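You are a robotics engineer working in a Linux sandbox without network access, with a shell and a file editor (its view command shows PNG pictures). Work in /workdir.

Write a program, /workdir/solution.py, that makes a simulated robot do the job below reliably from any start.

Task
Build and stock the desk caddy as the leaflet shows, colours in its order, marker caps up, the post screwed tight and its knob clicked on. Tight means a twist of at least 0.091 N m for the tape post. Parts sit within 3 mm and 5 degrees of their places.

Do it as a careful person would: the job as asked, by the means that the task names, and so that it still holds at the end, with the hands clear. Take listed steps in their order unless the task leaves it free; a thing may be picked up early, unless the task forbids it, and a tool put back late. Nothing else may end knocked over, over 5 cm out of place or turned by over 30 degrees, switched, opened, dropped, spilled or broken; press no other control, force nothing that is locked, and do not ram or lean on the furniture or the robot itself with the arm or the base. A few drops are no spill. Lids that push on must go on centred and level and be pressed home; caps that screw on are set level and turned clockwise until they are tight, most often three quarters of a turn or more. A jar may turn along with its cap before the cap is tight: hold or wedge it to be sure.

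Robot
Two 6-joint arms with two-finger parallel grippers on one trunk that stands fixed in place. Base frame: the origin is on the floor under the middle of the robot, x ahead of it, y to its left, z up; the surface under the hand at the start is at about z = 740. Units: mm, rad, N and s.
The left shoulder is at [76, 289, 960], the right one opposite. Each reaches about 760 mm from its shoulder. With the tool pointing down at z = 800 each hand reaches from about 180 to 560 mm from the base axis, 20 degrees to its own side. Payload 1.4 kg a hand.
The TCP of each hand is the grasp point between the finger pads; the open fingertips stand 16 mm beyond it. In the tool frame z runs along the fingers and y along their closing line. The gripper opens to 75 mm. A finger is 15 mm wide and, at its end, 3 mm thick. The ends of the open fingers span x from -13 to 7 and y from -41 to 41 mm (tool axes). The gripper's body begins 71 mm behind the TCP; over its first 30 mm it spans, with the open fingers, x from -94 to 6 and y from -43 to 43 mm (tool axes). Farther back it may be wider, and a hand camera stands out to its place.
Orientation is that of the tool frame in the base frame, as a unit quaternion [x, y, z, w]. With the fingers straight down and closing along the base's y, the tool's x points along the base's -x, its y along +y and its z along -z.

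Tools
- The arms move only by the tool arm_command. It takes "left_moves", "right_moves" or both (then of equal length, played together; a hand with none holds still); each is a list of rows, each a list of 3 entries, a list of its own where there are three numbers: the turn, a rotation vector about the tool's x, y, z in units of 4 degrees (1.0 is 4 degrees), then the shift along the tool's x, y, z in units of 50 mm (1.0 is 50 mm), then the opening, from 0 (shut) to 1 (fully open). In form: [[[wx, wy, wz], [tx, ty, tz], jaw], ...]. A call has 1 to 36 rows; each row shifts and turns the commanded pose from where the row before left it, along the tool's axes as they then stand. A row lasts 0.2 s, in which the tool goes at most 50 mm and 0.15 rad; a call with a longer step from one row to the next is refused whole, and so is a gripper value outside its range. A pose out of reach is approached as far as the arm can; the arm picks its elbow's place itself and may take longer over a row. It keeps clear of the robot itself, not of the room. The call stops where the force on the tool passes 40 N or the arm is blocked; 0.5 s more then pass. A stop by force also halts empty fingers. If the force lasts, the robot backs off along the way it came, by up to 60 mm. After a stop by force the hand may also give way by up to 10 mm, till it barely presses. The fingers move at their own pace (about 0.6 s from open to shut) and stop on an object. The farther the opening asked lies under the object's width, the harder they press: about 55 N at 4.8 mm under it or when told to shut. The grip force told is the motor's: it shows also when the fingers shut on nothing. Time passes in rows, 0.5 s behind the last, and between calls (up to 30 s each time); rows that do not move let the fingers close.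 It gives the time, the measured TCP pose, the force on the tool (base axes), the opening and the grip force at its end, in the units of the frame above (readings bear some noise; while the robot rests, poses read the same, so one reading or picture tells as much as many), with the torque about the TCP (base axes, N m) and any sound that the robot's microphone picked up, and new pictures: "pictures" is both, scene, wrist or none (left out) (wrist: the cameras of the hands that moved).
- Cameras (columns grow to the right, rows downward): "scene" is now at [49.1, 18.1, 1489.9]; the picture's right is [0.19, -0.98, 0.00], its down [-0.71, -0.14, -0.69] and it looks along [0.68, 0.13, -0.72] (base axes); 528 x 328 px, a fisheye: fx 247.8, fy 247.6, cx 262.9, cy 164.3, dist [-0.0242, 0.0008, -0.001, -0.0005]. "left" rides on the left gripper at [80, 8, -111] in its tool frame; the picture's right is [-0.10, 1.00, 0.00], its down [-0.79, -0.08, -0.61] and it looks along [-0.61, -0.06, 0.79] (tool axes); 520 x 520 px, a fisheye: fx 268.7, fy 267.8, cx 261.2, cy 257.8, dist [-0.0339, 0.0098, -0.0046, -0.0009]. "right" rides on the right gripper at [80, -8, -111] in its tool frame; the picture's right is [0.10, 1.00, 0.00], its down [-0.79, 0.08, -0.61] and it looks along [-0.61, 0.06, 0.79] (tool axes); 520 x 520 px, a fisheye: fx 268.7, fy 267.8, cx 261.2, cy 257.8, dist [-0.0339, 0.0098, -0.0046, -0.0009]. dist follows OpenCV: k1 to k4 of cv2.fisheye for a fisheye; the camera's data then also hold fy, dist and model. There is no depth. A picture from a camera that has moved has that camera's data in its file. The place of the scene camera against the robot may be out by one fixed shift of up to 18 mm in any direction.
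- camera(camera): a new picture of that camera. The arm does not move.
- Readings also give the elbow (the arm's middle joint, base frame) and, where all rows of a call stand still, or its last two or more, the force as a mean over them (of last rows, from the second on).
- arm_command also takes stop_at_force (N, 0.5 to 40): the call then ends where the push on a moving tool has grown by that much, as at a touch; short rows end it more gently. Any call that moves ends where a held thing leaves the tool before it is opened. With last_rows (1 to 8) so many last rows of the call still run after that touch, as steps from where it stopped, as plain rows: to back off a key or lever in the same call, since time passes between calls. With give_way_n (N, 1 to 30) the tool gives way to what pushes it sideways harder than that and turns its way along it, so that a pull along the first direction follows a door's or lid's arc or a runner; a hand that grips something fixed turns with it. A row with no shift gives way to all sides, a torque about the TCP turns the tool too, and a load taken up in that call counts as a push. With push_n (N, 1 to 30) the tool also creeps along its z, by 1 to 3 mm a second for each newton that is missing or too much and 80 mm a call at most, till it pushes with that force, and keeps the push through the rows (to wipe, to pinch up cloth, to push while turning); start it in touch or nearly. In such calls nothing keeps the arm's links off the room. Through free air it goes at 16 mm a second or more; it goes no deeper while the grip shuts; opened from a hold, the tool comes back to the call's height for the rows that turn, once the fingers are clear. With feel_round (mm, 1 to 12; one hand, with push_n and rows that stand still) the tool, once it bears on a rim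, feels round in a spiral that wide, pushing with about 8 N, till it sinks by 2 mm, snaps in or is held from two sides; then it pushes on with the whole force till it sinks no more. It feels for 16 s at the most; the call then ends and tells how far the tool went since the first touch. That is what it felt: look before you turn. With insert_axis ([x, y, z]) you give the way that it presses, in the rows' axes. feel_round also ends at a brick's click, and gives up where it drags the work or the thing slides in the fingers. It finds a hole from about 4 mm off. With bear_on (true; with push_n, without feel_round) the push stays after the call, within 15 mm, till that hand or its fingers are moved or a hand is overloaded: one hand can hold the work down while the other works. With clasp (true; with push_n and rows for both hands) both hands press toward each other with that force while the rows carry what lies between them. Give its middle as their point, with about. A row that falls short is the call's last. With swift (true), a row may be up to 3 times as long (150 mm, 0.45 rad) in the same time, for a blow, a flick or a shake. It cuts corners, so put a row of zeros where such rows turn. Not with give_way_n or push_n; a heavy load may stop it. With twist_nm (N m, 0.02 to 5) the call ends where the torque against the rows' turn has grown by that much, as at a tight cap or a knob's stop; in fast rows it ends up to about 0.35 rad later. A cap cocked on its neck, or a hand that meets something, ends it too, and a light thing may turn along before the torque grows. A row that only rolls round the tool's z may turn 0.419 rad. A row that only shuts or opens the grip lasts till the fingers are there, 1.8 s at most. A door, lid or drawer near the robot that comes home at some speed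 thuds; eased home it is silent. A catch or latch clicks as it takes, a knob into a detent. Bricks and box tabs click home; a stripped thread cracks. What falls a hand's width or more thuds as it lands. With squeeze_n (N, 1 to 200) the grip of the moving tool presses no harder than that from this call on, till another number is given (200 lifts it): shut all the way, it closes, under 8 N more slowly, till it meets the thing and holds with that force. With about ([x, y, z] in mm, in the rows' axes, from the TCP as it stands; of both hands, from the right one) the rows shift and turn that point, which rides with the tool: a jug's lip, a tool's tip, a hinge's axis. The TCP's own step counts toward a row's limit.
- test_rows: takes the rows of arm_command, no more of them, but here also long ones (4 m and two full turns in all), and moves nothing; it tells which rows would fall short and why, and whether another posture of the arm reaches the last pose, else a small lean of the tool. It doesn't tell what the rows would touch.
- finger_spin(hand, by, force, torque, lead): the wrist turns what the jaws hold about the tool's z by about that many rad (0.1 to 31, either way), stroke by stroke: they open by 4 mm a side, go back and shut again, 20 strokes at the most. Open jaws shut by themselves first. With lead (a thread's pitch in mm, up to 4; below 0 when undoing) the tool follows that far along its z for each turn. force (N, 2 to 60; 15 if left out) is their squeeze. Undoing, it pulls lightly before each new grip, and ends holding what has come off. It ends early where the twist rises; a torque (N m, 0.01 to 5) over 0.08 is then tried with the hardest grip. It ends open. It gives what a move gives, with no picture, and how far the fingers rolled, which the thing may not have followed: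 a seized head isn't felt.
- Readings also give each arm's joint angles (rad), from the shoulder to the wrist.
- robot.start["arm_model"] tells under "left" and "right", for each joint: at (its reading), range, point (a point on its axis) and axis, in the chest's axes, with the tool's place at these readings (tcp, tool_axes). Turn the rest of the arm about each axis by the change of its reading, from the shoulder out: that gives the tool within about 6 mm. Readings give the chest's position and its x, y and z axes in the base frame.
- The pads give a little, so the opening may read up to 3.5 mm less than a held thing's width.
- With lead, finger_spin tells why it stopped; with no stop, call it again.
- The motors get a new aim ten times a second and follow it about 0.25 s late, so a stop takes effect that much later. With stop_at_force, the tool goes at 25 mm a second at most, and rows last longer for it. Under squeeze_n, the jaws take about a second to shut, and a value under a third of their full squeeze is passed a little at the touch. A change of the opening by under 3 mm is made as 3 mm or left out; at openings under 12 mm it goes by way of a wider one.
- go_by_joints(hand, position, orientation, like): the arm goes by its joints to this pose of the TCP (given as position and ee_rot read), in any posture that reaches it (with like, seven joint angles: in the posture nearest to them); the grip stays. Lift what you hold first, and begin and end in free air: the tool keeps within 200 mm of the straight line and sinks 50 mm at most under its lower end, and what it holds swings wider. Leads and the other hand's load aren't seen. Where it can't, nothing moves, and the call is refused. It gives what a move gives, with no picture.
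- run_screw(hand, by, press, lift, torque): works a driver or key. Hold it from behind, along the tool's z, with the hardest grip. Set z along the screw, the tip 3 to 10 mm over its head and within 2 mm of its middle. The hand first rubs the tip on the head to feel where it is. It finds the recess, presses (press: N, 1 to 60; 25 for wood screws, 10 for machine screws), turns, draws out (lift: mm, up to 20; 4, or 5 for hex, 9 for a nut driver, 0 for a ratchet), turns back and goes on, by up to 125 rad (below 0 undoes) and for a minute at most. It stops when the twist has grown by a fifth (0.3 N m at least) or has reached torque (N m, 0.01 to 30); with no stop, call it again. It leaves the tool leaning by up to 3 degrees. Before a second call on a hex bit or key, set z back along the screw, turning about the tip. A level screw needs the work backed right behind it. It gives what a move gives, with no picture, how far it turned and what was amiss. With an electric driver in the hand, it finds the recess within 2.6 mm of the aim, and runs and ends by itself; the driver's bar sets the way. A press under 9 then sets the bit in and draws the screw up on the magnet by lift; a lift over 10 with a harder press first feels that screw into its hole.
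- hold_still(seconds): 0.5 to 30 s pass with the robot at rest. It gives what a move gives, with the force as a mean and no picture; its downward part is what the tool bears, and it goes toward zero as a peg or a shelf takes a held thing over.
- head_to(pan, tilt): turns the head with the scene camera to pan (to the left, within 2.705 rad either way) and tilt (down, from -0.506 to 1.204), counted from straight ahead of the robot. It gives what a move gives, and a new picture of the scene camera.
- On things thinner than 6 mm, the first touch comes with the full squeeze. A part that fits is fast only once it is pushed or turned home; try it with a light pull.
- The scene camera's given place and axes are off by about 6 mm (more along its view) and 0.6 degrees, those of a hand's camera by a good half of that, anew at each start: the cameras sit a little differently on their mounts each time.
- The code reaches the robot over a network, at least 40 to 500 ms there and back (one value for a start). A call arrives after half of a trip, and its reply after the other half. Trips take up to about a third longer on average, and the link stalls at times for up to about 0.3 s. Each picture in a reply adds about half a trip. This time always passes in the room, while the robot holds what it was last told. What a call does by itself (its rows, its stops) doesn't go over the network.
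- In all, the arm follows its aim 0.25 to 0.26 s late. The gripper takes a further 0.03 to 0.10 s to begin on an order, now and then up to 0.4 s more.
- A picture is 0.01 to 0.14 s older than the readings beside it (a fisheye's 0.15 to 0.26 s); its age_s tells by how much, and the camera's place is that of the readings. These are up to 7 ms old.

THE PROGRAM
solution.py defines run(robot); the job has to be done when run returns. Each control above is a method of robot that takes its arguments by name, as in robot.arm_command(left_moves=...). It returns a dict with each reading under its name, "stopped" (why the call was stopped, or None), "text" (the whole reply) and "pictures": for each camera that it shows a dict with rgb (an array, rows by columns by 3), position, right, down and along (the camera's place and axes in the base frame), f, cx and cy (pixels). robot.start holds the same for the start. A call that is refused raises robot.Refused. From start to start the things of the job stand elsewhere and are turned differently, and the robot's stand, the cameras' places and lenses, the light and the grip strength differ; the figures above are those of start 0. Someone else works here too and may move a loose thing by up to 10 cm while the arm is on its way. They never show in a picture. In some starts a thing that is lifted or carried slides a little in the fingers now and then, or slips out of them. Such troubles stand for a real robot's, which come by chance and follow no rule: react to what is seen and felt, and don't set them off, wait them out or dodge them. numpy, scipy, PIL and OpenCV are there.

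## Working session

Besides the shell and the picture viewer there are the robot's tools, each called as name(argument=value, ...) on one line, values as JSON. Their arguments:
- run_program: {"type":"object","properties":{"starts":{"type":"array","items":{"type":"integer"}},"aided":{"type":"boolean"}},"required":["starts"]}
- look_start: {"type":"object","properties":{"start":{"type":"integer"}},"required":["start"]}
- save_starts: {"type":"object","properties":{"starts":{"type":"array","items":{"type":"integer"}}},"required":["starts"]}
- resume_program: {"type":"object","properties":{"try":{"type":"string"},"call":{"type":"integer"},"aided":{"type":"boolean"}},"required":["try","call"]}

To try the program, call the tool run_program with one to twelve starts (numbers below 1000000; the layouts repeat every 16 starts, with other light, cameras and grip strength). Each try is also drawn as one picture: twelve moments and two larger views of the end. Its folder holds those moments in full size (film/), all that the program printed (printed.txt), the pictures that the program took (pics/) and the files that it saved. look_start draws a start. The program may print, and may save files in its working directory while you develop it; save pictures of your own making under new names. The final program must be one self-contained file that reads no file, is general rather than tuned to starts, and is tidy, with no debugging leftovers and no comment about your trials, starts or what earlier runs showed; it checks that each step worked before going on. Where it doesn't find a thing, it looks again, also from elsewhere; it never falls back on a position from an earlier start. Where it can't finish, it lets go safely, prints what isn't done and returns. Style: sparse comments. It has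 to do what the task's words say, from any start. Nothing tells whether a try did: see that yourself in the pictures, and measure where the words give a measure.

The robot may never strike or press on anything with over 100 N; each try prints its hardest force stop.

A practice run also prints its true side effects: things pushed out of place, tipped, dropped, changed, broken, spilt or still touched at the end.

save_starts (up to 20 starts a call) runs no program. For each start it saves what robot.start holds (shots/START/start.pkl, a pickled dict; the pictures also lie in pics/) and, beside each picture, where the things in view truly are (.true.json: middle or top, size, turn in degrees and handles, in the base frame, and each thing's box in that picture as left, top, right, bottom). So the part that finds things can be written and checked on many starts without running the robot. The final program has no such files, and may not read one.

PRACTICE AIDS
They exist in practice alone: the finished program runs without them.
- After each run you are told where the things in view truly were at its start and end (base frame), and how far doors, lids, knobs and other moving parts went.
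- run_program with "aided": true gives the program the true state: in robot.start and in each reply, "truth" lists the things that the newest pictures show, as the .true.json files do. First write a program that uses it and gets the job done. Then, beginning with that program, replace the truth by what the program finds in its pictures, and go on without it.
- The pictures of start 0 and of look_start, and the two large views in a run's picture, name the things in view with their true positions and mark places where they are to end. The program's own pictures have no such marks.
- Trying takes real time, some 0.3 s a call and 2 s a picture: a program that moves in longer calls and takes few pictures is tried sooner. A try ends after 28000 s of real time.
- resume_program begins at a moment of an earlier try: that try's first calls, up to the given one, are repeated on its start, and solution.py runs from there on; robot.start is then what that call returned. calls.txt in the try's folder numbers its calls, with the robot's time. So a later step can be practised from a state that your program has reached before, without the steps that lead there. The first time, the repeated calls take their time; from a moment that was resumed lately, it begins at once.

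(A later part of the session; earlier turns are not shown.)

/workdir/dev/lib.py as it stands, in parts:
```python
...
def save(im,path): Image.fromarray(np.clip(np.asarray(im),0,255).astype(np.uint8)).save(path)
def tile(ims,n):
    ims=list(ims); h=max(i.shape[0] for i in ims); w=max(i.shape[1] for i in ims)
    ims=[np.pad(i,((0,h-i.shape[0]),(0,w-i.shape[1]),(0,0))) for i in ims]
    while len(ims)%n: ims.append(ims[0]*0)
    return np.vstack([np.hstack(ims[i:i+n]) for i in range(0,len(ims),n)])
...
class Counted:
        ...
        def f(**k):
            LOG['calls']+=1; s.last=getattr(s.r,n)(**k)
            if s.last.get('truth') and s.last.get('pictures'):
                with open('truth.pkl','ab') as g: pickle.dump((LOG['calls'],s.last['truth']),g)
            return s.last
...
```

```bash
cd /workdir/dev; cat src/g_search.py; cat src/d_picture.py | sed -n 1,132p
```

```text
# ---------------------------------------------------------------- finding things

WORK_AREA, FARTHEST, CONVINCING = ((130, -640), (800, 640)), 730.0, 0.15
UPRIGHT_BONUS = {"roll": 0.9, "memo": 0.9}
END_FOR_END = {"long wall": flat(0, 0, 0, np.pi), "post": frame((POST_FOOT + POST_LENGTH) * Z, rot(X, np.pi))}
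ON_TABLE, ASLANT = loose(8, 0.15, 0.1, 5), loose(5, 2, 2, 3)


class Search:
    """Finds things and tells them apart in a set of pictures of an unchanged room."""

    def __init__(self, world, pictures):
        self.world, self.pictures, self.rng = world, pictures, world.rng
        for picture in pictures:
            outlines = world.outlines(picture, world.present())
            if outlines:
                root = adjoint(frame(picture.eye)) * loose(4, 4, 0.5, 0.5)
                picture.aim(inverse(motion(climb([(picture, outlines)], root @ root.T, self.rng)[0])) @ picture.pose)

    @staticmethod
    def unclaimed(picture, blockers, height):
        """The pixels that are not covered by known things that reach over a height."""
        mask = np.zeros(picture.rgb.shape[:2], np.uint8)
        for _, solid, pose, _ in blockers:
            P = apply(pose, solid.points)
            if P[:, 2].max() > height and ((P - picture.eye) @ picture.pose[:3, 2]).min() > 0:
                cv2.fillConvexPoly(mask, cv2.convexHull(picture.project(P).round().astype(np.int32)), 1)
        return cv2.dilate(mask, np.ones((3, 3))) == 0

    def guesses(self, thing, picture, rest, turns, area):
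        """The most promising poses of a resting thing with all that it carries, by its colours and upper edges."""
        floor = apply(rest, thing.shape.points)[:, 2].min()
        free = self.unclaimed(picture, self.world.blockers(picture, thing.family()), floor + 3)
        parts = [(body, rest @ inverse(thing.pose()) @ body.pose()) for body in thing.family()]
        spots = [(body.colour, apply(T, s[:, 0]), s[:, 1] @ T[:3, :3].T) for body, T in parts
                 for s in [self.rng.permutation(body.shape.spots)[:24 // len(parts) + 3]]]
        edges = self.rng.permutation(np.concatenate([apply(T, body.shape.upper_edges(T[2, :3])) for body, T in parts]))[:48]
        hue = picture.chances(tuple(c for body, _ in parts for c in np.atleast_1d(body.colour).tolist())) * free
        places = grid(*(np.arange(a, b, thing.shape.step) for a, b in zip(*area)), [0])
        places = places[np.minimum(*(norm(places - shoulder(side) * (1, 1, 0)) for side in (1, -1))) < FARTHEST]
        uv = picture.project(places + apply(rest, thing.shape.centre)[2] * Z)
        places = places[picture.covers(uv) & (cv2.dilate(cv2.blur(hue, (5, 5)), np.ones((21, 21)))[picture.index(uv)] > 0.15)]
        scores = np.zeros((len(turns), len(places)))
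        for score, R in zip(scores, spin(2, turns)):
            seen, total = 0, 0
            for colour, points, normals in spots:
                P = places[:, None] + points @ R.T
                facing = ((picture.eye - P) * (normals @ R.T)).sum(-1) > 0.25 * norm(picture.eye - P)
                uv = picture.project(P)
                use = facing & picture.covers(uv) & free[picture.index(uv)]
                score += (picture.likeness(colour, uv) * use).sum(1)
                seen, total = seen + use.sum(1), total + facing.sum(1)
            score /= 0.7 * seen + 0.3 * total + 1
            score[score < 0.1] = 0
            uv, on = (picture.project(places[score > 0, None] + edges[:, i] @ R.T) for i in (0, 1))
            use = picture.covers(uv) & free[picture.index(uv)]
            ridge = (picture.ridge_at(uv, (on - uv)[..., ::-1] * (-1, 1)) * use).sum(1) / (0.6 * use.sum(1) + 0.4 * len(edges))
            score[score > 0] = (score[score > 0] + 0.3) * (ridge + 0.04)
        enough = max(0.05, 0.3 * scores.max(initial=0))
        for _ in range(8):
            if scores.max(initial=0) > enough:
                i, j = np.unravel_index(scores.argmax(), scores.shape)
                scores[np.ix_(np.abs(wrap(turns - turns[i])) < 0.4, norm(places - places[j]) < 20)] = 0
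                yield flat(*places[j], turns[i]) @ rest

    def merit(self, thing, pose, pictures, spreads):
        """How well a thing explains pictures near a pose, the share of it that shows, and the best pose there."""
        family, before, value, share = thing.family(), (thing.parent, thing.local), 0.0, 0.0
        thing.parent, thing.local = None, pose
        for spread in spreads:
            views = [(picture, outlines) for picture in pictures for outlines in [self.world.outlines(picture, family)] if outlines]
            if views:
                root = adjoint(frame(thing.centre())) * spread
                move, edges, colour = climb(views, root @ root.T, self.rng)
                centre = thing.centre() + move[:3] + np.cross(move[3:], thing.centre())
                thing.local = turned(shifted(thing.local, centre - thing.centre()), move[3:], centre)
                value, share = edges * (0.4 + 0.6 * colour), min(1.0, max(o.share for o in views[0][1]) / 0.8)
        pose, (thing.parent, thing.local) = thing.local, before
        return value, share, pose

    def support(self, thing, pose):
        """How well all pictures bear out a pose."""
        values, shares, _ = zip(*(self.merit(thing, pose, [picture], [loose(1.5, 0.5, 0, 1.5)]) for picture in self.pictures))
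        values = np.multiply(values, [self.standing_out(thing, pose, picture) for picture in self.pictures])
        nearness = [min(1, 400 / norm(picture.eye - pose[:3, 3])) for picture in self.pictures]
        return np.average(values, weights=np.multiply(shares, nearness) ** 2 + 1e-9) * np.sqrt(max(shares))

    @staticmethod
    def standing_out(thing, pose, picture):
        """Less than 1 where a thing's own colour goes on all round it."""
        uv = picture.project(apply(pose, thing.shape.points))
        ways = spokes(24)[:, :2]
        around = uv[np.argmax(ways @ uv.T, 1)] + 7 * ways
        return 1 - 0.8 * picture.likeness(thing.colour, around).mean() ** 2

    def overlaps(self, thing, pose, kind=None):
        P = apply(pose, thing.shape.centre + 0.7 * (thing.shape.skin - thing.shape.centre))
        return any(solid.distance(apply(inverse(other.pose()), P)).min() < -1 for other in self.world.present()
                   if other not in thing.family() and kind in (None, other.kind) for solid in other.shape.solids)

    def candidates(self, thing, rests, area, count):
        """The likeliest poses of a resting thing within an area, which is given by two corners."""
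        found, poses = [], []
        for picture, (rest, turns) in product(self.pictures, rests):
            for guess in self.guesses(thing, picture, rest, turns, area):
                spread = loose(thing.shape.step, 0, 0, 7 * (len(turns) > 1))
                value, share, pose = self.merit(thing, guess, [picture], [spread, 0.4 * spread])
                found.append((value * np.sqrt(share), pose))
        for value, pose in sorted(found, key=lambda f: -f[0]):
            same = any(norm(apply(T, thing.shape.points) - apply(pose, thing.shape.points)).max() < 6 for T in poses)
            if value > 0.6 * CONVINCING and len(poses) < count and not same and not self.overlaps(thing, pose):
                poses.append(pose)
        return poses

    def assign(self, things, rated):
        """Gives things the best of some rated poses, each with its spread."""
        self.last = []  #D
        for value, pose, spread in sorted(rated, key=lambda r: -r[0]):
            missing = [body for body in things if not body.known]
            if missing and not self.overlaps(missing[0], pose, missing[0].kind): self.last.append(value)  #D
            if missing and value > CONVINCING and not self.overlaps(missing[0], pose, missing[0].kind):
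                missing[0].put(None, pose, spread)

    def find(self, things):
        """Looks for things of one kind that rest on the table in their usual way."""
        for thing in things:
            thing.known = thing is things[0]
        poses = self.candidates(things[0], USUAL_RESTS[things[0].kind], WORK_AREA, 4 + 3 * len(things))
        rated = [(self.support(things[0], pose), pose, ON_TABLE) for pose in poses]
        things[0].known = False
        self.assign(things, rated)

    def unexplained(self, picture):
        """A picture without the edges of the known things."""
        mask, picture = np.ones(picture.rgb.shape[:2], np.uint8), copy(picture)
        for o in self.world.outlines(picture, self.world.present()):
            for uv, way in zip(o.uv, o.normals[:, ::-1] * (2, -2)):
                cv2.line(mask, (uv - way).round().astype(int), (uv + way).round().astype(int), 0, 3)
        picture.ridges = np.minimum(picture.ridges, np.float32(0.1) + mask)
        return picture

    def ledges(self, thing, area):
        """The heights of what a thing may have come to lie on, each with its part of an area."""
        tops = {}
        for other in self.world.present():
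            P = apply(other.pose(), other.shape.skin)
            P = P[np.all((P[:, :2] > area[0]) & (P[:, :2] < area[1]), 1)]
            if other is not thing and other.kind != "leaflet" and len(P):
                top = np.percentile(P[:, 2], 97) - TABLE
                tops.setdefault(round(top / 14), []).extend([(*P[:, :2].min(0) - 20, top), (*P[:, :2].max(0) + 20, top)])
        return [(np.mean(P, 0)[2], (np.min(P, 0)[:2], np.max(P, 0)[:2])) for P in tops.values()]

    def find_fallen(self, thing, area, poses, near_poses):
        """Looks for a thing that has one of some poses, is near one of some others, or rests in any way within an area."""
        self.pictures = [self.unexplained(picture) for picture in self.pictures]
        thing.known, rests = True, USUAL_RESTS.get(thing.kind, []) + OTHER_RESTS.get(thing.kind, [])
        rated = [(self.support(thing, pose), pose, ASLANT) for pose in poses]
        on_table = [self.merit(thing, pose, self.pictures, [loose(3, 0, 0, 2)])[2] for pose in self.candidates(thing, rests, area, 5)]
        rated += [(self.support(thing, pose), pose, ON_TABLE) for pose in on_table]
        if thing.kind in GRASPS:
            raised = [pose for height, part in self.ledges(thing, area)
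                      for pose in self.candidates(thing, [(shifted(rest, height * Z), turns) for rest, turns in rests], part, 3)]
            for pose in on_table + raised + near_poses:
                pose = self.merit(thing, pose, self.pictures, np.outer((1, 0.7, 0.4, 0.15), loose(6, 6, 7, 4)))[2]
                if apply(pose, thing.shape.points)[:, 2].min() > TABLE - 4:
                    rated.append((0.85 * self.support(thing, pose), pose, ASLANT))
        thing.known = False
        self.assign([thing], rated)
        if thing.known and not any(thing.local is pose for pose in poses):
            flips = [thing.local @ turned(np.eye(4), np.pi * axis, thing.shape.centre) for axis in (0 * X, X, Y, Z)]
            thing.local = max(flips, key=lambda pose: self.support(thing, pose) * (1 + UPRIGHT_BONUS.get(thing.kind, 0.01) * pose[2, 2]))

    @staticmethod
    def slots_shown(picture, o):
        """How plainly a picture shows the two inner slots in a long wall's outline."""
        inner = (np.abs(o.points[:, 0] - np.mean(SLOTS[1:3])) < 20) & (np.abs(o.directions[:, 0]) < 0.5)
        on, ahead, behind = (picture.project(apply(o.body.pose(), o.points + x * X)) for x in (0, -12, 12))
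        ridges = picture.ridge_at(np.array([on, ahead, behind]), o.normals[None])
        across = (unit(behind - ahead) * o.normals).sum(1) ** 2
        return (np.dot((1, -0.5, -0.5), ridges) * across * o.length)[inner].sum()

    @staticmethod
    def peg_shown(picture, o):
        """How plainly a picture shows the peg in the post's outline."""
        axis = apply(o.body.pose(), np.outer(POST_LENGTH + np.arange(3, 9), Z))
        aside = 8 * unit(np.cross(axis[-1] - axis[0], axis[0] - picture.eye))
        wood = [picture.likeness(o.body.colour, picture.project(axis + side * aside)).mean() for side in (0, -1, 1)]
        return ((picture.ridge_at(o.uv, o.normals) + np.dot((1, -0.5, -0.5), wood)) * o.length)[o.points[:, 2] > POST_LENGTH + 2].sum()

    def mark_shown(self, thing, pose):
        """How plainly the pictures show what tells the ends of a thing apart, if it has some pose."""
        before, total, shown = (thing.parent, thing.local), 0.0, self.peg_shown if thing.kind == "post" else self.slots_shown
        for picture in self.pictures:
            thing.parent, thing.local = None, self.merit(thing, pose, [picture], [loose(1.5, 0.5, 0, 1.5)])[2]
            total += sum(shown(picture, o) for o in self.world.outlines(picture, [thing]))
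        thing.parent, thing.local = before
        return total

    def face_right(self, thing):
        """Turns a thing end for end if its mark shows there; False if the pictures leave doubt."""
        kept, other = (self.mark_shown(thing, thing.pose() @ turn) for turn in (np.eye(4), END_FOR_END[thing.kind]))
        note("ends", thing, kept, other)  #D
        if other > kept:
            thing.local = thing.local @ END_FOR_END[thing.kind]
        return abs(other - kept) > 5

    def name_colours(self, things, colours):
        """Shares out colours among things of one kind."""
        votes = np.full((len(things), len(colours)), 0.5)
        for picture in self.pictures:
            for o in self.world.outlines(picture, things):
                votes[things.index(o.body)] += [picture.likeness(colour, o.spot_uv).sum() for colour in colours]
        self.last = votes  #D
        odds = np.log(votes / votes.sum(1, keepdims=True))
        for thing, i in zip(things, max(permutations(range(len(colours)), len(things)), key=lambda p: odds[range(len(p)), p].sum())):
            thing.colour = colours[i]

    def read_order(self, leaflet, panels, colours):
        """The order in which the leaflet shows some colours, and how clear that is."""
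        looks = np.array([(*COLOURS[colour][1], 0.4 * np.mean(COLOURS[colour][2])) for colour in colours])
        orders = np.array(list(permutations(range(len(colours)))))
        shifts, votes = grid(range(-4, 5), range(-4, 5), [0]), np.zeros(len(orders))
        for picture, places in product(self.pictures, panels):
            P = apply(leaflet.pose() @ LEAFLET_PLANE, np.c_[places, np.zeros(len(places))] + shifts[:, None])
            rim = P[[0, -1]].reshape(-1, 3)
            sharp = norm(np.diff(picture.project(P[0]), axis=0)).min() > 5
            if sharp and self.world.visible(picture, rim, np.zeros(len(rim)), self.world.blockers(picture, [leaflet])).all():
                r, g, b = np.moveaxis(np.log(picture.colour_at(picture.project(P)) + 8), -1, 0)
                found = np.stack([r - g, b - g, 0.4 * g], -1)
                scores = np.einsum("spk,opk->so", found - found.mean(1, keepdims=True), (looks - looks.mean(0))[orders])
                on_ink = np.argsort(np.minimum(r, np.minimum(g, b)).mean(1) - norm(found[..., :2] - found[..., :2].mean(1, keepdims=True)).mean(1))[:12]
                votes += scores[on_ink].mean(0)
        second, first = np.argsort(votes)[-2:]
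        return [colours[i] for i in orders[first]], votes[first] - votes[second]
# ---------------------------------------------------------------- pictures

# Each colour from its palest to its deepest tint, as log(red / green) and log(blue / green), and its log brightness.
COLOURS = {
    "table": ((0.12, -0.10), (0.30, -0.32), (4.2, 5.1)), "wood": ((0.04, -0.22), (0.22, -0.44), (5.1, 5.6)),
    "grey": ((-0.05, 0.04), (0.02, -0.04), (4.4, 5.5)), "cream": ((0.0, 0.0), (0.06, -0.12), (4.5, 5.6)),
    "white": ((-0.03, 0.02), (0.04, -0.07), (5.15, 5.6)), "black": ((0.0, 0.0), (0.12, -0.12), (2.0, 4.2)),
    "teal": ((-0.16, -0.04), (-0.55, -0.12), (3.8, 5.6)), "blue": ((-0.18, 0.14), (-0.6, 0.5), (3.8, 5.5)),
    "green": ((-0.18, -0.38), (-0.45, -0.9), (3.8, 5.5)), "red": ((0.55, -0.1), (1.25, -0.1), (4.0, 5.5)),
    "purple": ((0.1, 0.14), (0.33, 0.5), (4.0, 5.6)), "orange": ((0.17, -0.38), (0.7, -1.15), (4.3, 5.6)),
    "yellow": ((0.02, -0.5), (0.25, -1.5), (4.2, 5.6)), "pink": ((0.2, 0.12), (0.6, 0.03), (4.3, 5.6)),
}


@cache
def colour_chances(colour):
    """How likely each entry of a table of all pixel values is to show a colour, or one of several."""
    if isinstance(colour, tuple):
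        return np.max([colour_chances(c) for c in colour], 0)
    levels = np.log(((np.arange(40) + 0.5) / 2.5) ** 2 + 8)
    r, g, b = (a.ravel() for a in np.meshgrid(levels, levels, levels, indexing="ij"))
    tint, light = np.c_[r - g, b - g], np.max([r, g, b], 0)

    def chance(pale, deep, lights):
        way = np.subtract(deep, pale)
        nearest = pale + np.clip((tint - pale) @ way / (way @ way), 0, 1)[:, None] * way
        off = norm(tint - nearest) / (0.04 + 0.07 * norm(nearest))
        return np.exp(-0.5 * (off ** 2 + ((light - np.clip(light, *lights)) / 0.16) ** 2))
    own = chance(*COLOURS[colour])
    return (own / (own + 0.05 + chance(*COLOURS["table"]))).astype(np.float32)


class Picture:
    """One fisheye picture; its camera is a body whose pose is being estimated."""

    def __init__(self, data, camera):
        self.camera, self.rgb = camera, np.asarray(data["rgb"])
        self.focus = np.array([data["f"], data.get("fy", data["f"])])
        self.middle = np.array([data["cx"], data["cy"]])
        self.distortion = np.array(data.get("dist", np.zeros(4)), float)
        self.smooth = cv2.GaussianBlur(self.rgb.astype(np.float32), (0, 0), 0.6)
        self.size, self.robot = np.array(self.rgb.shape[1::-1]), []
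        self.aim()

    def aim(self, pose=None):
        self.pose = self.camera.pose() if pose is None else pose
        self.eye = self.pose[:3, 3]

    def stretch(self, angle):
        t = np.minimum(angle * angle, 1.7)
        k = self.distortion
        return 1 + t * (k[0] + t * (k[1] + t * (k[2] + t * k[3])))

    def project(self, P):
        Q = (P - self.eye) @ self.pose[:3, :3]
        r = np.maximum(np.hypot(Q[..., 0], Q[..., 1]), 1e-9)
        angle = np.arctan2(r, Q[..., 2])
        return Q[..., :2] * (angle * self.stretch(angle) / r)[..., None] * self.focus + self.middle

    def rays(self, uv):
        m = (uv - self.middle) / self.focus
        angle = norm(m)
        for _ in range(6):
            angle = norm(m) / self.stretch(angle)
        return np.concatenate([unit(m) * np.sin(angle)[..., None], np.cos(angle)[..., None]], -1) @ self.pose[:3, :3].T

    def flow(self, P):
        """Pixels of points, and how they shift with a small motion of the points about the origin."""
        uv = self.project(P)
        G = np.stack([self.project(P + 0.01 * e) - uv for e in (X, Y, Z)], -1) / 0.01
        return uv, np.concatenate([G, np.cross(P[:, None], G)], -1)

    def covers(self, uv):
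        return np.all((uv > 4) & (uv < self.size - 5), -1) & (norm(uv - self.middle) < 262)

    def index(self, uv):
        u, v = np.moveaxis(np.clip(uv + 0.5, 0, self.size - 1).astype(np.int32), -1, 0)
        return v, u

    @cached_property
    def ridges(self):
        """For eight directions, how well each pixel looks like an edge across that direction."""
        image = cv2.GaussianBlur(np.log(self.smooth + 20), (0, 0), 0.9)
        gx, gy = cv2.Sobel(image, -1, 1, 0, scale=1 / 8), cv2.Sobel(image, -1, 0, 1, scale=1 / 8)
        xx, xy, yy = (cv2.transform(a * b, np.ones((1, 3))) for a, b in ((gx, gx), (gx, gy), (gy, gy)))
        strength = [np.minimum(np.sqrt(np.abs(c * c * xx + 2 * c * s * xy + s * s * yy)) / 0.14, 1)
                    for c, s, _ in spokes(16)[:8].astype(np.float32)]
        return np.array([cv2.GaussianBlur(strength[i] - strength[i - 4], (0, 0), 0.9) for i in range(8)])

    @cached_property
    def palette(self):
        """Each pixel's place in the table of all pixel values."""
        r, g, b = np.moveaxis(np.minimum(np.sqrt(self.smooth) * 2.5, 39).astype(np.int32), -1, 0)
        return (r * 40 + g) * 40 + b

    @cached_property
    def darkness(self):
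        """How much darker each pixel is than its surroundings, from 0 to 1."""
        light = self.smooth.max(-1)
        return np.clip(np.log((cv2.medianBlur(light.astype(np.uint8), 51) + 8.0) / (light + 8)) / 0.4 - 0.35, 0, 0.75)

    def chances(self, colour, pixels=np.s_[:]):
        chances = colour_chances(colour)[self.palette[pixels]]
        return np.maximum(chances, self.darkness[pixels]) if "black" in colour else chances

    def likeness(self, colour, uv):
        return self.chances(colour, self.index(uv))

    def colour_at(self, uv):
        return self.smooth[self.index(uv)]

    def ridge_at(self, uv, normals):
        sector = np.round(np.arctan2(normals[..., 1], normals[..., 0]) * 8 / np.pi).astype(int) % 8
        return self.ridges[(sector,) + self.index(uv)]

    def edges_near(self, uv, normals, reach):
        """For each point the offset of the best edge along its normal, less the bloom of its bright side, and a weight."""
        steps = np.arange(-np.ceil(reach.max()) - 1, np.ceil(reach.max()) + 1.01, 0.5)
        across = 0
        for aside in (-1, 0, 1):
            at = (uv[:, None] + steps[:, None] * normals[:, None] + aside * (normals[:, None, ::-1] * (1, -1))).astype(np.float32)
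            across = across + cv2.remap(self.smooth, at[..., 0], at[..., 1], cv2.INTER_LINEAR, borderMode=cv2.BORDER_REPLICATE) / 3
        slope = norm(across[:, 2:] - across[:, :-2])
        contrast = slope[:, 1:-1] / (across[:, 2:-2].mean(-1) + 25)
        peak = (slope[:, 1:-1] >= slope[:, :-2]) & (slope[:, 1:-1] > slope[:, 2:]) & (np.abs(steps[2:-2]) <= reach[:, None])
        merit = peak * np.minimum(contrast, 0.25) * np.exp(-0.5 * (steps[2:-2] / (0.6 * reach[:, None])) ** 2)
        i, j = np.arange(len(uv)), merit.argmax(1)
        a, b, c = slope[i, j], slope[i, j + 1], slope[i, j + 2]
        weight = np.clip((contrast[i, j] - 0.03) / 0.1, 0, 1) * peak[i, j]
        before, after = (across[i, np.clip(j + 2 + k, 0, len(steps) - 1)].mean(-1) for k in (-3, 3))
        bloom = 0.8 * (before - after) / (before + after + 20)
        return (steps[j + 2] + 0.25 * (a - c) / np.minimum(a - 2 * b + c, -1e-6) - bloom) * (weight > 0), weight
```

```bash
cd /workdir/dev; python - <<'EOF'
from lib import *
import glob
fs=[f for f in sorted(glob.glob('../runs/052_start402/ov/*.jpg')) if 784<=int(f[-8:-4])<=812]
print(fs)
ims=[cv2.resize(cv2.imread(f)[...,::-1],None,fx=.5,fy=.5,interpolation=cv2.INTER_AREA) for f in fs]
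save(tile(ims,4),'../tmp/a.png')
EOF
```

```text
['../runs/052_start402/ov/0784.jpg', '../runs/052_start402/ov/0789.jpg', '../runs/052_start402/ov/0792.jpg', '../runs/052_start402/ov/0793.jpg', '../runs/052_start402/ov/0798.jpg', '../runs/052_start402/ov/0801.jpg', '../runs/052_start402/ov/0807.jpg', '../runs/052_start402/ov/0811.jpg']
```

View /workdir/tmp/a.png

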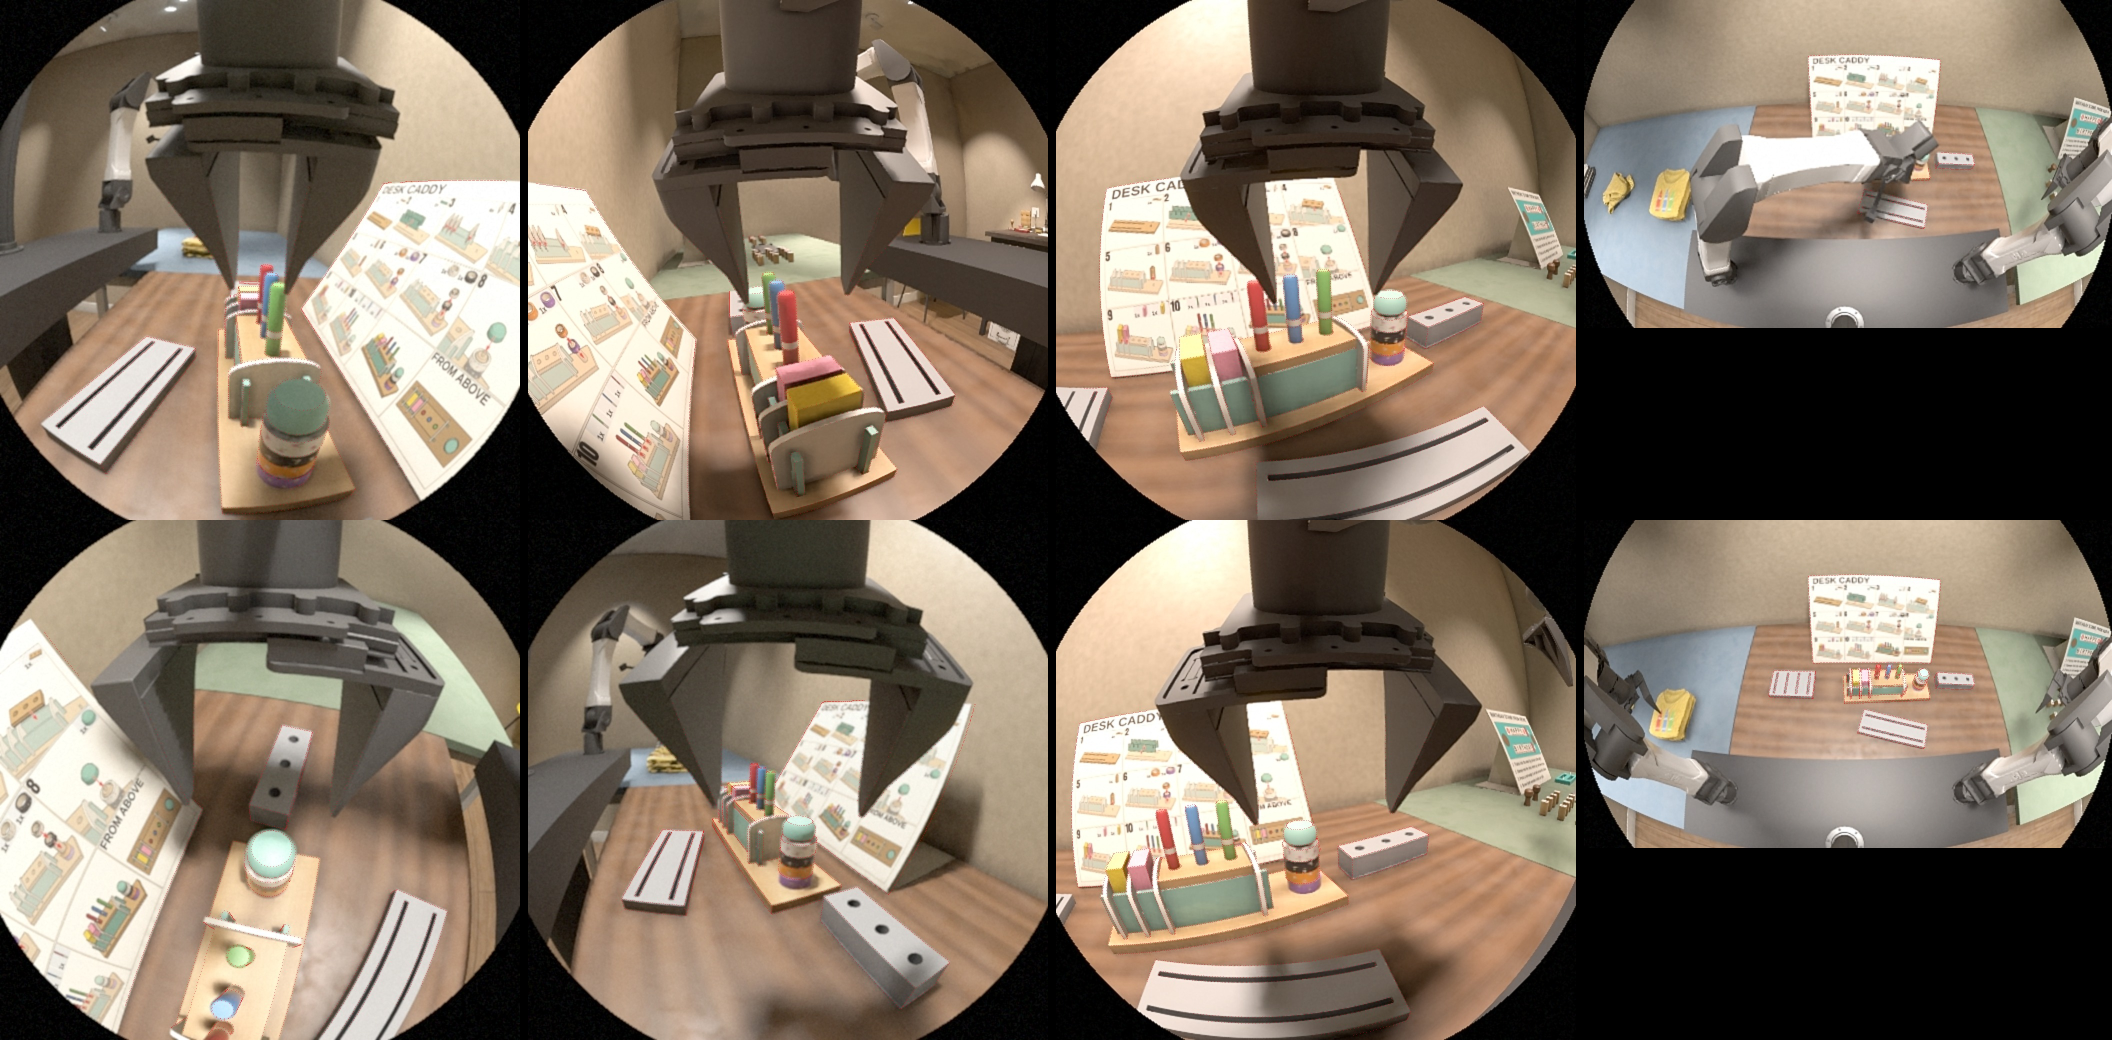

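```bash
cd /workdir/runs; p(){ echo "== $1"; awk -v a=$2 -v b=$3 '{n=substr($1,2)+0; if(n>=a&&n<=b)print}' 052_start$1/log.txt | cut -c1-170; }; p 404 495 545 | grep -v stage; p 406 528 570| grep -v stage; p 405 572 612; p 405 648 664
```

```text
== 404
[495]   twists (32.0) aside (0.7 0.2 0.0) force (5.8 0.9 13.5)
[499]   sight base <e0.96 c0.19 s0.33 n218>
[499]   post (105.6 -0.1 11.8) base (468.9 23.7 739.4) dragged -0.35 screwed 1095.00
[500] === checkpoint 8
[501] plan purple roll right -0.83 lean 45.00 (-4.9 0.0 18.4) (375.0 -140.0 740.0) 
[502] TROUBLE no free way for the right hand
[505] plan purple roll right -0.82 lean 45.00 (-4.9 0.0 18.4) (375.0 -140.0 740.0) 
[506] TROUBLE no free way for the right hand
[509] TROUBLE no hand can bring the purple roll
[524] find again purple roll (0.5) (-1.0 -0.0 0.0 722.0 0.0 -1.0 0.0 -215.3 0.0 0.0 1.0 740.0)
[524] plan purple roll right -0.43 lean 45.00 (-4.9 0.0 16.4) (375.0 -140.0 740.0) 
[528]   sight purple roll <e0.91 c0.88 s1.00 n145>
[530]   sight purple roll <e0.95 c0.77 s1.00 n146>
[531]    settle (1.3 -0.9 2.3)
[532]    settle (0.6 -0.9 -1.4)
[532]   at grasp (0.6 -0.9 1.4 0.0 0.1 -0.0)
[533]   width 41.20 grip 14.10
[535]   held <e0.79 c0.88 s0.82 n120> width 41.20 (-0.1 -0.2 -1.0 -0.0 0.1 0.0)
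[538]     miss black roll <e0.19 c0.25 s0.90 n124 NO> 1 far 62.83
[538]   approach <e0.82 c0.67 s0.82 n119> (-3.5 -0.7 10.6 -0.1 0.1 0.2) grip (-0.2 -0.1 -1.0 -0.1 -0.4 0.1)
[540]   approach <e0.91 c0.65 s0.82 n120> (-2.5 0.0 -2.3 -0.5 0.9 0.1) grip (-0.2 -0.2 -1.0 -0.0 -0.1 -0.0)
[541]   ready (-1.2 -0.5 -0.7 -0.2 0.0 0.1)
[542]   down (3.8 2.2 0.3 0.5 -0.7 -0.1) force (-2.2 -0.8 5.6)
== 406
[528]   seen (-0.1 -1.2 2.3 0.1 0.0 -0.1) force (-0.8 -1.7 3.4)
[532]   sight orange roll <e0.93 c0.93 s0.66 n95>
[532]   released (-0.4 0.0 1.3 -0.2 -0.0 -0.0)
[532] === checkpoint 10
[533] TROUBLE no hand can bring the black roll
[548] find again black roll (0.3) (1.0 0.0 0.0 645.0 -0.0 1.0 0.0 -224.0 0.0 0.0 1.0 740.0)
[548] plan black roll right 0.99 lean 45.00 (-4.9 0.0 18.4) None 
[551]   sight black roll <e0.77 c0.56 s1.00 n146>
[553]   sight black roll <e0.87 c0.50 s1.00 n146>
[554]    settle (-0.9 -1.5 -1.5)
[555]    settle (0.4 -0.4 0.1)
[555]   at grasp (-0.0 -0.6 -0.1 0.1 -0.1 -0.2)
[556]   width 41.20 grip 10.80
[558]   held <e0.93 c0.35 s0.90 n131> width 41.20 (4.3 -0.0 -0.7 -0.2 0.7 0.2)
[561]   sight base <e0.82 c0.45 s0.35 n258>
[561]   approach <e0.79 c0.63 s0.88 n128> (-2.3 -1.8 13.1 -0.7 0.1 0.6) grip (3.9 -0.1 0.2 -0.2 1.0 0.2)
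[563]   sight base <e0.84 c0.40 s0.35 n257>
[563]   approach <e0.78 c0.68 s0.87 n127> (-0.5 -0.9 -1.4 -0.3 -0.2 0.2) grip (3.9 -0.1 0.2 -0.2 1.0 0.2)
[564]   ready (0.1 0.7 0.1 0.0 -0.0 -0.1)
[565]   entry 35.20 (-1.2 3.6 34.0) (-0.8 -0.1 5.0)
[566]   entry 35.20 (0.2 0.5 27.4) (-3.2 -2.9 1.6)
[568]   down (-0.1 0.6 0.1 -0.0 -0.1 -0.1) force (-2.5 -1.3 4.8)
[569]   seen (0.1 -0.3 0.4 -2.6 -0.3 -0.2) force (-1.9 -0.9 4.9)
== 405
[573]   sight orange roll <e0.94 c0.22 s1.00 n133>
[575]   sight orange roll <e0.97 c0.36 s1.00 n133>
[576]    settle (-0.1 -1.1 -0.6)
[576]   at grasp (-1.2 0.3 0.2 -0.1 -0.0 0.0)
[577]   width 41.20 grip 8.70
[579]   held <e0.97 c0.34 s0.88 n113> width 41.20 (1.4 -0.1 -1.7 -0.0 0.3 -0.0)
[582]   sight base <e0.96 c0.89 s0.28 n175>
[582]   approach <e0.95 c0.73 s0.90 n113> (-2.9 -0.2 16.7 -0.3 -0.2 0.3) grip (1.5 0.0 -1.8 0.1 -0.3 0.1)
[584]   sight base <e0.97 c0.83 s0.27 n169>
[584]   approach <e0.92 c0.77 s0.89 n117> (0.2 -0.6 -1.6 -0.5 -0.1 -0.0) grip (1.6 0.0 -1.9 0.2 -0.2 0.1)
[585]   ready (0.4 -1.3 -3.2 -0.3 -0.2 -0.0)
[586]   entry 50.20 (0.2 0.2 40.3) (-4.1 -1.6 0.8)
[587]   stage 16.27 (0.3 -0.5 15.3) (-0.4 0.3 2.0)
[588]   stage -3.50 (0.1 0.2 2.1) (-1.1 0.6 4.2)
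[588]   down (0.1 0.2 2.1 -0.1 0.0 -0.1) force (-1.1 0.6 4.2)
[589]   seen (-2.0 -0.2 2.7 -0.4 5.1 0.1) force (-1.0 -0.5 4.3)
[589] TROUBLE the orange roll does not sit right
[596]   second look <e0.79 c0.81 s0.27 n40> (-0.2 -0.0 2.9 -0.0 -2.4 -0.0)
[601]   sight base <e0.94 c0.84 s0.28 n173>
[601]   approach <e0.86 c0.71 s0.89 n116> (0.3 1.4 17.2 0.1 -0.5 0.3) grip (1.8 -0.0 -2.5 0.5 2.0 0.1)
[603]     miss black roll <e0.33 c0.30 s1.00 n147 NO> 1 far 345.26
[603]   sight base <e0.98 c0.85 s0.27 n168>
[603]   approach <e0.81 c0.71 s0.89 n120> (0.4 -0.4 -0.3 -0.1 0.1 0.2) grip (1.9 -0.0 -2.7 0.7 2.5 0.1)
[604]   ready (-0.7 0.4 0.0 0.2 0.1 0.2)
[605]   entry 50.20 (-0.6 1.0 42.4) (-2.8 -0.3 1.6)
[606]   stage 26.44 (-0.4 -0.4 25.9) (0.6 0.1 1.3)
[607]   stage 10.44 (-0.3 -0.9 10.0) (-5.6 -1.5 0.9)
[608]   stage -3.50 (-0.6 -0.8 4.2) (-1.9 -1.1 3.7)
[608]   down (-0.6 -0.8 4.2 -0.1 0.2 0.1) force (-1.9 -1.1 3.7)
[609]   seen (-1.4 -0.7 3.1 -0.2 -0.1 0.2) force (-1.3 -1.8 3.6)
== 405
[649]   held <e0.92 c0.86 s0.91 n128> width 41.20 (4.8 0.0 1.7 0.0 0.3 0.0)
[652]   sight base <e0.96 c0.82 s0.27 n167>
[652]   approach <e0.82 c0.85 s0.91 n127> (1.6 -1.8 13.7 -0.2 -0.1 0.2) grip (5.0 -0.1 1.1 -0.0 0.2 -0.0)
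[654]   sight base <e0.97 c0.87 s0.25 n158>
[654]   approach <e0.84 c0.81 s0.93 n130> (1.1 -0.8 -2.5 -0.2 0.0 -0.1) grip (5.0 -0.1 1.1 -0.0 0.4 -0.0)
[655]   ready (-0.3 -0.9 -0.1 -0.1 -0.3 0.1)
[656]   entry 20.20 (-0.7 0.6 13.4) (-3.8 -1.4 0.4)
[657]   stage -3.50 (-1.0 0.5 3.0) (-4.6 -1.3 3.3)
[657]   down (-1.0 0.5 3.0 0.2 0.2 -0.1) force (-4.6 -1.3 3.3)
[658]   seen (-1.4 0.3 3.9 0.1 0.5 -0.1) force (-4.2 -1.4 3.3)
[662]   sight white roll <e0.98 c0.95 s0.83 n116>
[662]   released (-1.1 -0.5 3.7 -0.0 0.1 -0.0)
[662] TROUBLE the white roll does not sit right
```

```bash
cd /workdir/runs; p(){ echo "== $1"; awk -v a=$2 -v b=$3 '{n=substr($1,2)+0; if(n>=a&&n<=b)print}' 052_start$1/log.txt | cut -c1-170; }; p 411 44 112; p 411 250 275; p 407 215 275; p 405 62 100; p 410 34 75
```

```text
== 411
[45]   held <e0.90 c0.50 s0.49 n123> width 4.00 (0.1 0.1 0.5 0.0 1.0 -0.1)
[48]   sight base <e0.90 c0.78 s0.67 n417>
[48]   approach <e0.92 c0.50 s0.49 n115> (1.6 -0.5 12.4 -0.2 -0.3 -0.3) grip (0.0 0.1 0.5 0.1 1.0 -0.1)
[50]   sight base <e0.94 c0.73 s0.67 n416>
[50]   approach <e0.92 c0.50 s0.50 n117> (0.8 -0.2 -0.9 -0.2 -0.4 -0.2) grip (0.0 0.1 0.5 0.1 1.0 -0.1)
[51]   ready (0.0 0.6 0.0 0.1 -0.2 -0.1)
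[52]   touch -2.97 (1.6 0.1 2.6)
[54]   entry 6.00 (-0.7 -0.6 0.0) (-4.6 -1.5 0.8)
[55]   level (-2.4 1.3 1.6 0.5 0.3 0.1) force (-1.6 -0.8 2.9)
[56]   seen (-1.1 0.4 1.0 0.3 0.2 0.0) force (-5.5 -1.7 1.5)
[60]   sight long wall <e0.48 c0.50 s0.67 n201 NO>
[60] TROUBLE the long wall is not where it was
[77] find again long wall (0.3) (-0.1 1.0 0.0 565.5 -1.0 -0.1 -0.0 17.0 -0.0 -0.0 1.0 747.2)
[77] ends long wall 41.15 -0.28
[77] === checkpoint 1
[78] plan long wall right 1.39 lean 40.00 (7.5 0.0 49.2) None 
[81]   sight long wall <e0.70 c0.57 s0.77 n244>
[83]   sight long wall <e0.54 c0.50 s0.65 n197 NO>
[83] TROUBLE the long wall is not where it was
[100] find again long wall (0.2) (-0.2 1.0 0.0 403.2 -1.0 -0.2 -0.0 5.7 -0.0 -0.0 1.0 744.5)
[100] ends long wall 32.03 -0.45
[100] plan long wall right 1.39 lean 40.00 (7.5 0.0 49.2) None 
[103]   sight long wall <e0.74 c0.40 s0.76 n246>
[105]   sight long wall <e0.66 c0.19 s0.74 n239>
[106]    settle (0.0 -0.2 -0.2)
[106]   at grasp (0.3 -0.1 -0.0 0.3 0.0 0.3)
[107]   width 4.00 grip 57.00
[109]   held <e0.78 c0.50 s0.45 n150> width 4.00 (0.8 0.0 0.6 0.1 0.6 -0.1)
[112]   sight base <e0.73 c0.26 s0.36 n225>
[112]   approach <e0.83 c0.50 s0.44 n149> (0.7 -0.3 12.8 -0.2 -0.4 -0.3) grip (0.9 0.1 1.0 0.1 0.8 -0.1)
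== 411
[255]   sight plate <e0.90 c0.20 s0.87 n216>
[257]   sight plate <e0.81 c0.12 s0.87 n216>
[258]    settle (1.0 -0.0 2.7)
[259]    settle (0.4 -1.1 -2.5)
[260]    settle (-1.6 -2.1 -2.0)
[261]    settle (4.1 2.2 5.0)
[261] TROUBLE the right hand has met something
[264] plan plate right 0.50 lean 40.00 (-4.5 0.0 21.4) None 
[267]   sight plate <e0.92 c0.20 s0.87 n216>
[269]   sight plate <e0.81 c0.13 s0.87 n216>
[270]    settle (-0.9 -2.4 -3.7)
[271]    settle (1.0 -0.4 -1.2)
[271]   at grasp (1.1 -1.0 0.6 0.2 0.0 0.1)
[272]   width 54.70 grip 26.10
[274]   held <e0.62 c0.00 s0.77 n191> width 54.70 (-1.4 0.2 -1.0 -0.3 0.7 -0.2)
== 407
[215]   entry 50.80 (0.1 -1.1 40.1) (-6.0 -1.8 -0.2)
[216]   stage 27.60 (0.1 -0.8 24.5) (1.1 0.0 0.2)
[217]   entry 25.60 (-0.4 0.7 16.8) (-5.0 -1.8 0.5)
[218]   stage -3.50 (-0.1 1.4 1.1) (-2.1 -0.9 3.7)
[218]   down (-0.1 1.4 1.1 0.3 0.1 -0.1) force (-2.1 -0.9 3.7)
[219]   seen (-0.1 1.5 1.1 0.2 0.3 -0.0) force (-2.7 -1.2 2.7)
[223]   sight cross wall <e0.90 c0.62 s0.64 n90>
[223]   released (0.4 -0.1 0.5 -0.2 0.2 -0.2)
[223] === checkpoint 6
[224] plan plate left -2.09 lean 20.00 (2.4 0.0 22.6) (405.0 300.0 740.0) 
[229]   sight plate <e1.00 c0.30 s0.85 n185>
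[231]   sight plate <e1.00 c0.30 s0.81 n177>
[232]    settle (0.4 0.5 0.1)
[232]   at grasp (0.8 -1.3 0.3 -14.8 -0.1 20.0)
[233]   width 55.00 grip 29.40
[234] ODD {'stopped in row 7 (left hand)': 'the held thing left the tool; the commanded pose is now the measured one'}
[234] STOPPED stopped in row 7 (left hand): the held thing left the tool; the commanded pose is now the measured one
[234] TROUBLE the plate has slipped out of the hand
[250] find again plate (0.5) (0.4 -0.9 0.0 653.8 0.9 0.4 0.0 337.2 0.0 0.0 1.0 740.0)
[250] plan plate left -1.56 lean 40.00 (-4.5 0.0 21.4) (405.0 300.0 740.0) 
[253]   sight plate <e0.83 c0.08 s0.71 n261>
[255]   sight plate <e0.86 c0.07 s0.66 n243>
[256]    settle (-0.9 0.2 -1.3)
[257]    settle (0.2 -0.0 -1.0)
[257]   at grasp (0.3 1.7 1.0 15.8 0.2 18.2)
[258]   width 54.60 grip 28.80
[260]   held <e0.90 c0.01 s0.76 n190> width 54.60 (-0.5 0.1 -1.1 0.5 0.0 0.5)
[263]   approach <e0.95 c0.00 s0.76 n189> (-4.1 -0.3 10.3 0.2 0.9 -0.0) grip (-0.4 0.1 -1.1 0.5 0.0 0.4)
[265]   approach <e0.94 c0.03 s0.76 n189> (-2.6 0.1 -3.1 0.2 0.4 0.0) grip (-0.4 0.1 -1.1 0.5 -0.0 0.4)
[266]   ready (-0.8 0.6 -0.2 0.2 0.4 -0.0)
[267]   stage -3.50 (0.5 -0.8 -0.2) (-1.8 1.3 9.3)
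[267]   down (0.5 -0.8 -0.2 -0.2 -0.0 -0.1) force (-1.8 1.3 9.3)
[271]   sight plate <e0.97 c0.43 s0.87 n216>
[271]   released (0.6 -0.1 -0.0 -0.0 0.1 0.2)
[271] plan plate left -0.17 lean 45.00 (-19.9 0.0 20.9) None 
[274]   sight plate <e0.94 c0.48 s0.87 n216>
== 405
[62]   sight long wall <e0.92 c0.27 s0.90 n241>
[64]   sight long wall <e0.91 c0.26 s0.81 n218>
[65]    settle (-1.3 0.7 -0.9)
[66]    settle (-0.9 -0.3 -0.7)
[66]   at grasp (-0.4 -0.9 0.7 0.1 -0.3 -0.0)
[67]   width 4.10 grip 54.90
[69]   held <e0.87 c0.39 s0.57 n154> width 4.10 (0.5 -0.1 0.6 0.1 -0.1 0.0)
[72]   sight base <e0.89 c0.45 s0.50 n308>
[72]   approach <e0.85 c0.47 s0.54 n146> (0.5 -1.4 11.9 -0.6 -0.1 -0.3) grip (0.5 -0.0 0.9 0.3 -0.0 -0.0)
[74]   sight base <e0.81 c0.35 s0.48 n300>
[74]   approach <e0.88 c0.53 s0.55 n148> (1.1 0.1 1.8 -0.2 -0.1 0.1) grip (0.5 -0.1 0.9 0.4 -0.0 0.0)
[75]   ready (-0.7 -1.3 -3.3 -0.2 0.2 0.1)
[76]   touch 0.59 (1.7 -1.8 5.2)
[78]   entry 6.00 (-0.4 1.8 4.1) (-5.3 5.0 2.0)
[79]   entry 6.00 (0.8 2.1 2.8) (-6.7 5.6 2.1)
[80]   level (2.4 2.3 6.5 1.3 0.3 -0.4) force (5.8 -7.1 3.4)
[80] TROUBLE the long wall is not down in its groove
[87]   second look <e0.91 c0.32 s0.87 n370> (0.4 -0.0 -0.8 -0.2 -1.6 0.0)
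[92]   sight base <e0.87 c0.42 s0.50 n310>
[92]   approach <e0.88 c0.42 s0.55 n147> (2.7 -1.0 16.7 -0.0 -1.0 -0.3) grip (0.8 -0.1 0.4 0.5 -2.2 0.1)
[94]   sight base <e0.85 c0.31 s0.47 n294>
[94]   approach <e0.90 c0.54 s0.56 n149> (0.4 -1.6 -2.0 -0.3 0.0 -0.1) grip (0.7 -0.1 0.4 0.5 -2.2 0.1)
[95]   ready (-0.8 -1.0 -1.1 -0.1 0.1 -0.0)
[96]   touch -1.48 (5.0 -3.7 4.6)
[98]   entry 6.00 (1.7 2.1 4.4) (-5.5 4.9 1.4)
[99]   entry 6.00 (1.7 2.8 4.3) (-0.1 0.5 3.7)
[100]   entry 6.00 (1.5 1.4 3.4) (-0.2 -0.4 3.4)
== 410
[34] plan long wall left 0.93 lean 20.00 (5.4 0.0 50.4) None 
[37]   sight long wall <e0.87 c0.88 s0.68 n288>
[39]   sight long wall <e0.85 c0.76 s0.68 n243>
[40]    settle (-1.1 1.6 -1.0)
[41]    settle (0.3 -0.5 0.1)
[41]   at grasp (-0.4 0.4 -0.2 -0.1 -0.2 -0.1)
[42]   width 4.00 grip 52.30
[44]   held <e0.83 c0.69 s0.58 n236> width 4.00 (0.4 -0.0 1.0 0.1 0.4 -0.0)
[48]   sight base <e0.96 c0.76 s0.48 n296>
[48]   approach <e0.87 c0.75 s0.56 n236> (-1.0 3.1 11.9 0.9 0.2 -0.1) grip (0.2 0.0 1.6 -0.2 1.0 -0.1)
[50]   sight base <e0.94 c0.81 s0.48 n297>
[50]   approach <e0.88 c0.76 s0.56 n237> (1.4 1.8 0.2 0.5 -0.2 0.3) grip (0.2 0.0 1.6 -0.3 0.9 -0.1)
[51]   ready (0.6 -0.8 -0.1 -0.2 -0.0 0.1)
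[52]   touch -3.22 (-4.5 2.3 4.8)
[54]   entry 6.00 (-0.2 -0.1 0.1) (1.0 -0.9 0.1)
[55]   level (-0.6 -0.2 2.0 -0.0 0.8 0.1) force (1.8 0.4 -1.3)
[55] TROUBLE the long wall is not down in its groove
[62]   second look <e0.82 c0.46 s0.82 n339> (-2.0 -0.0 3.0 -0.0 -0.6 -0.0)
[67]   sight base <e0.96 c0.79 s0.49 n302>
[67]   approach <e0.89 c0.76 s0.56 n237> (0.9 2.7 10.3 0.7 0.0 0.2) grip (0.2 0.0 1.7 -0.2 0.9 -0.1)
[69]   sight base <e0.94 c0.79 s0.48 n299>
[69]   approach <e0.89 c0.76 s0.56 n237> (3.1 1.4 -2.5 0.8 -0.6 0.3) grip (0.2 0.0 1.7 -0.4 0.8 -0.2)
[70]   ready (2.0 0.8 -3.7 0.4 -0.4 0.2)
[71]   touch -3.70 (0.6 -0.1 3.9)
[73]   entry 6.00 (0.5 0.2 -0.1) (1.7 -0.3 3.9)
[74]   level (-0.9 -0.6 2.5 -0.4 0.8 0.1) force (5.0 -0.2 -0.5)
[74] TROUBLE the long wall is not down in its groove
```

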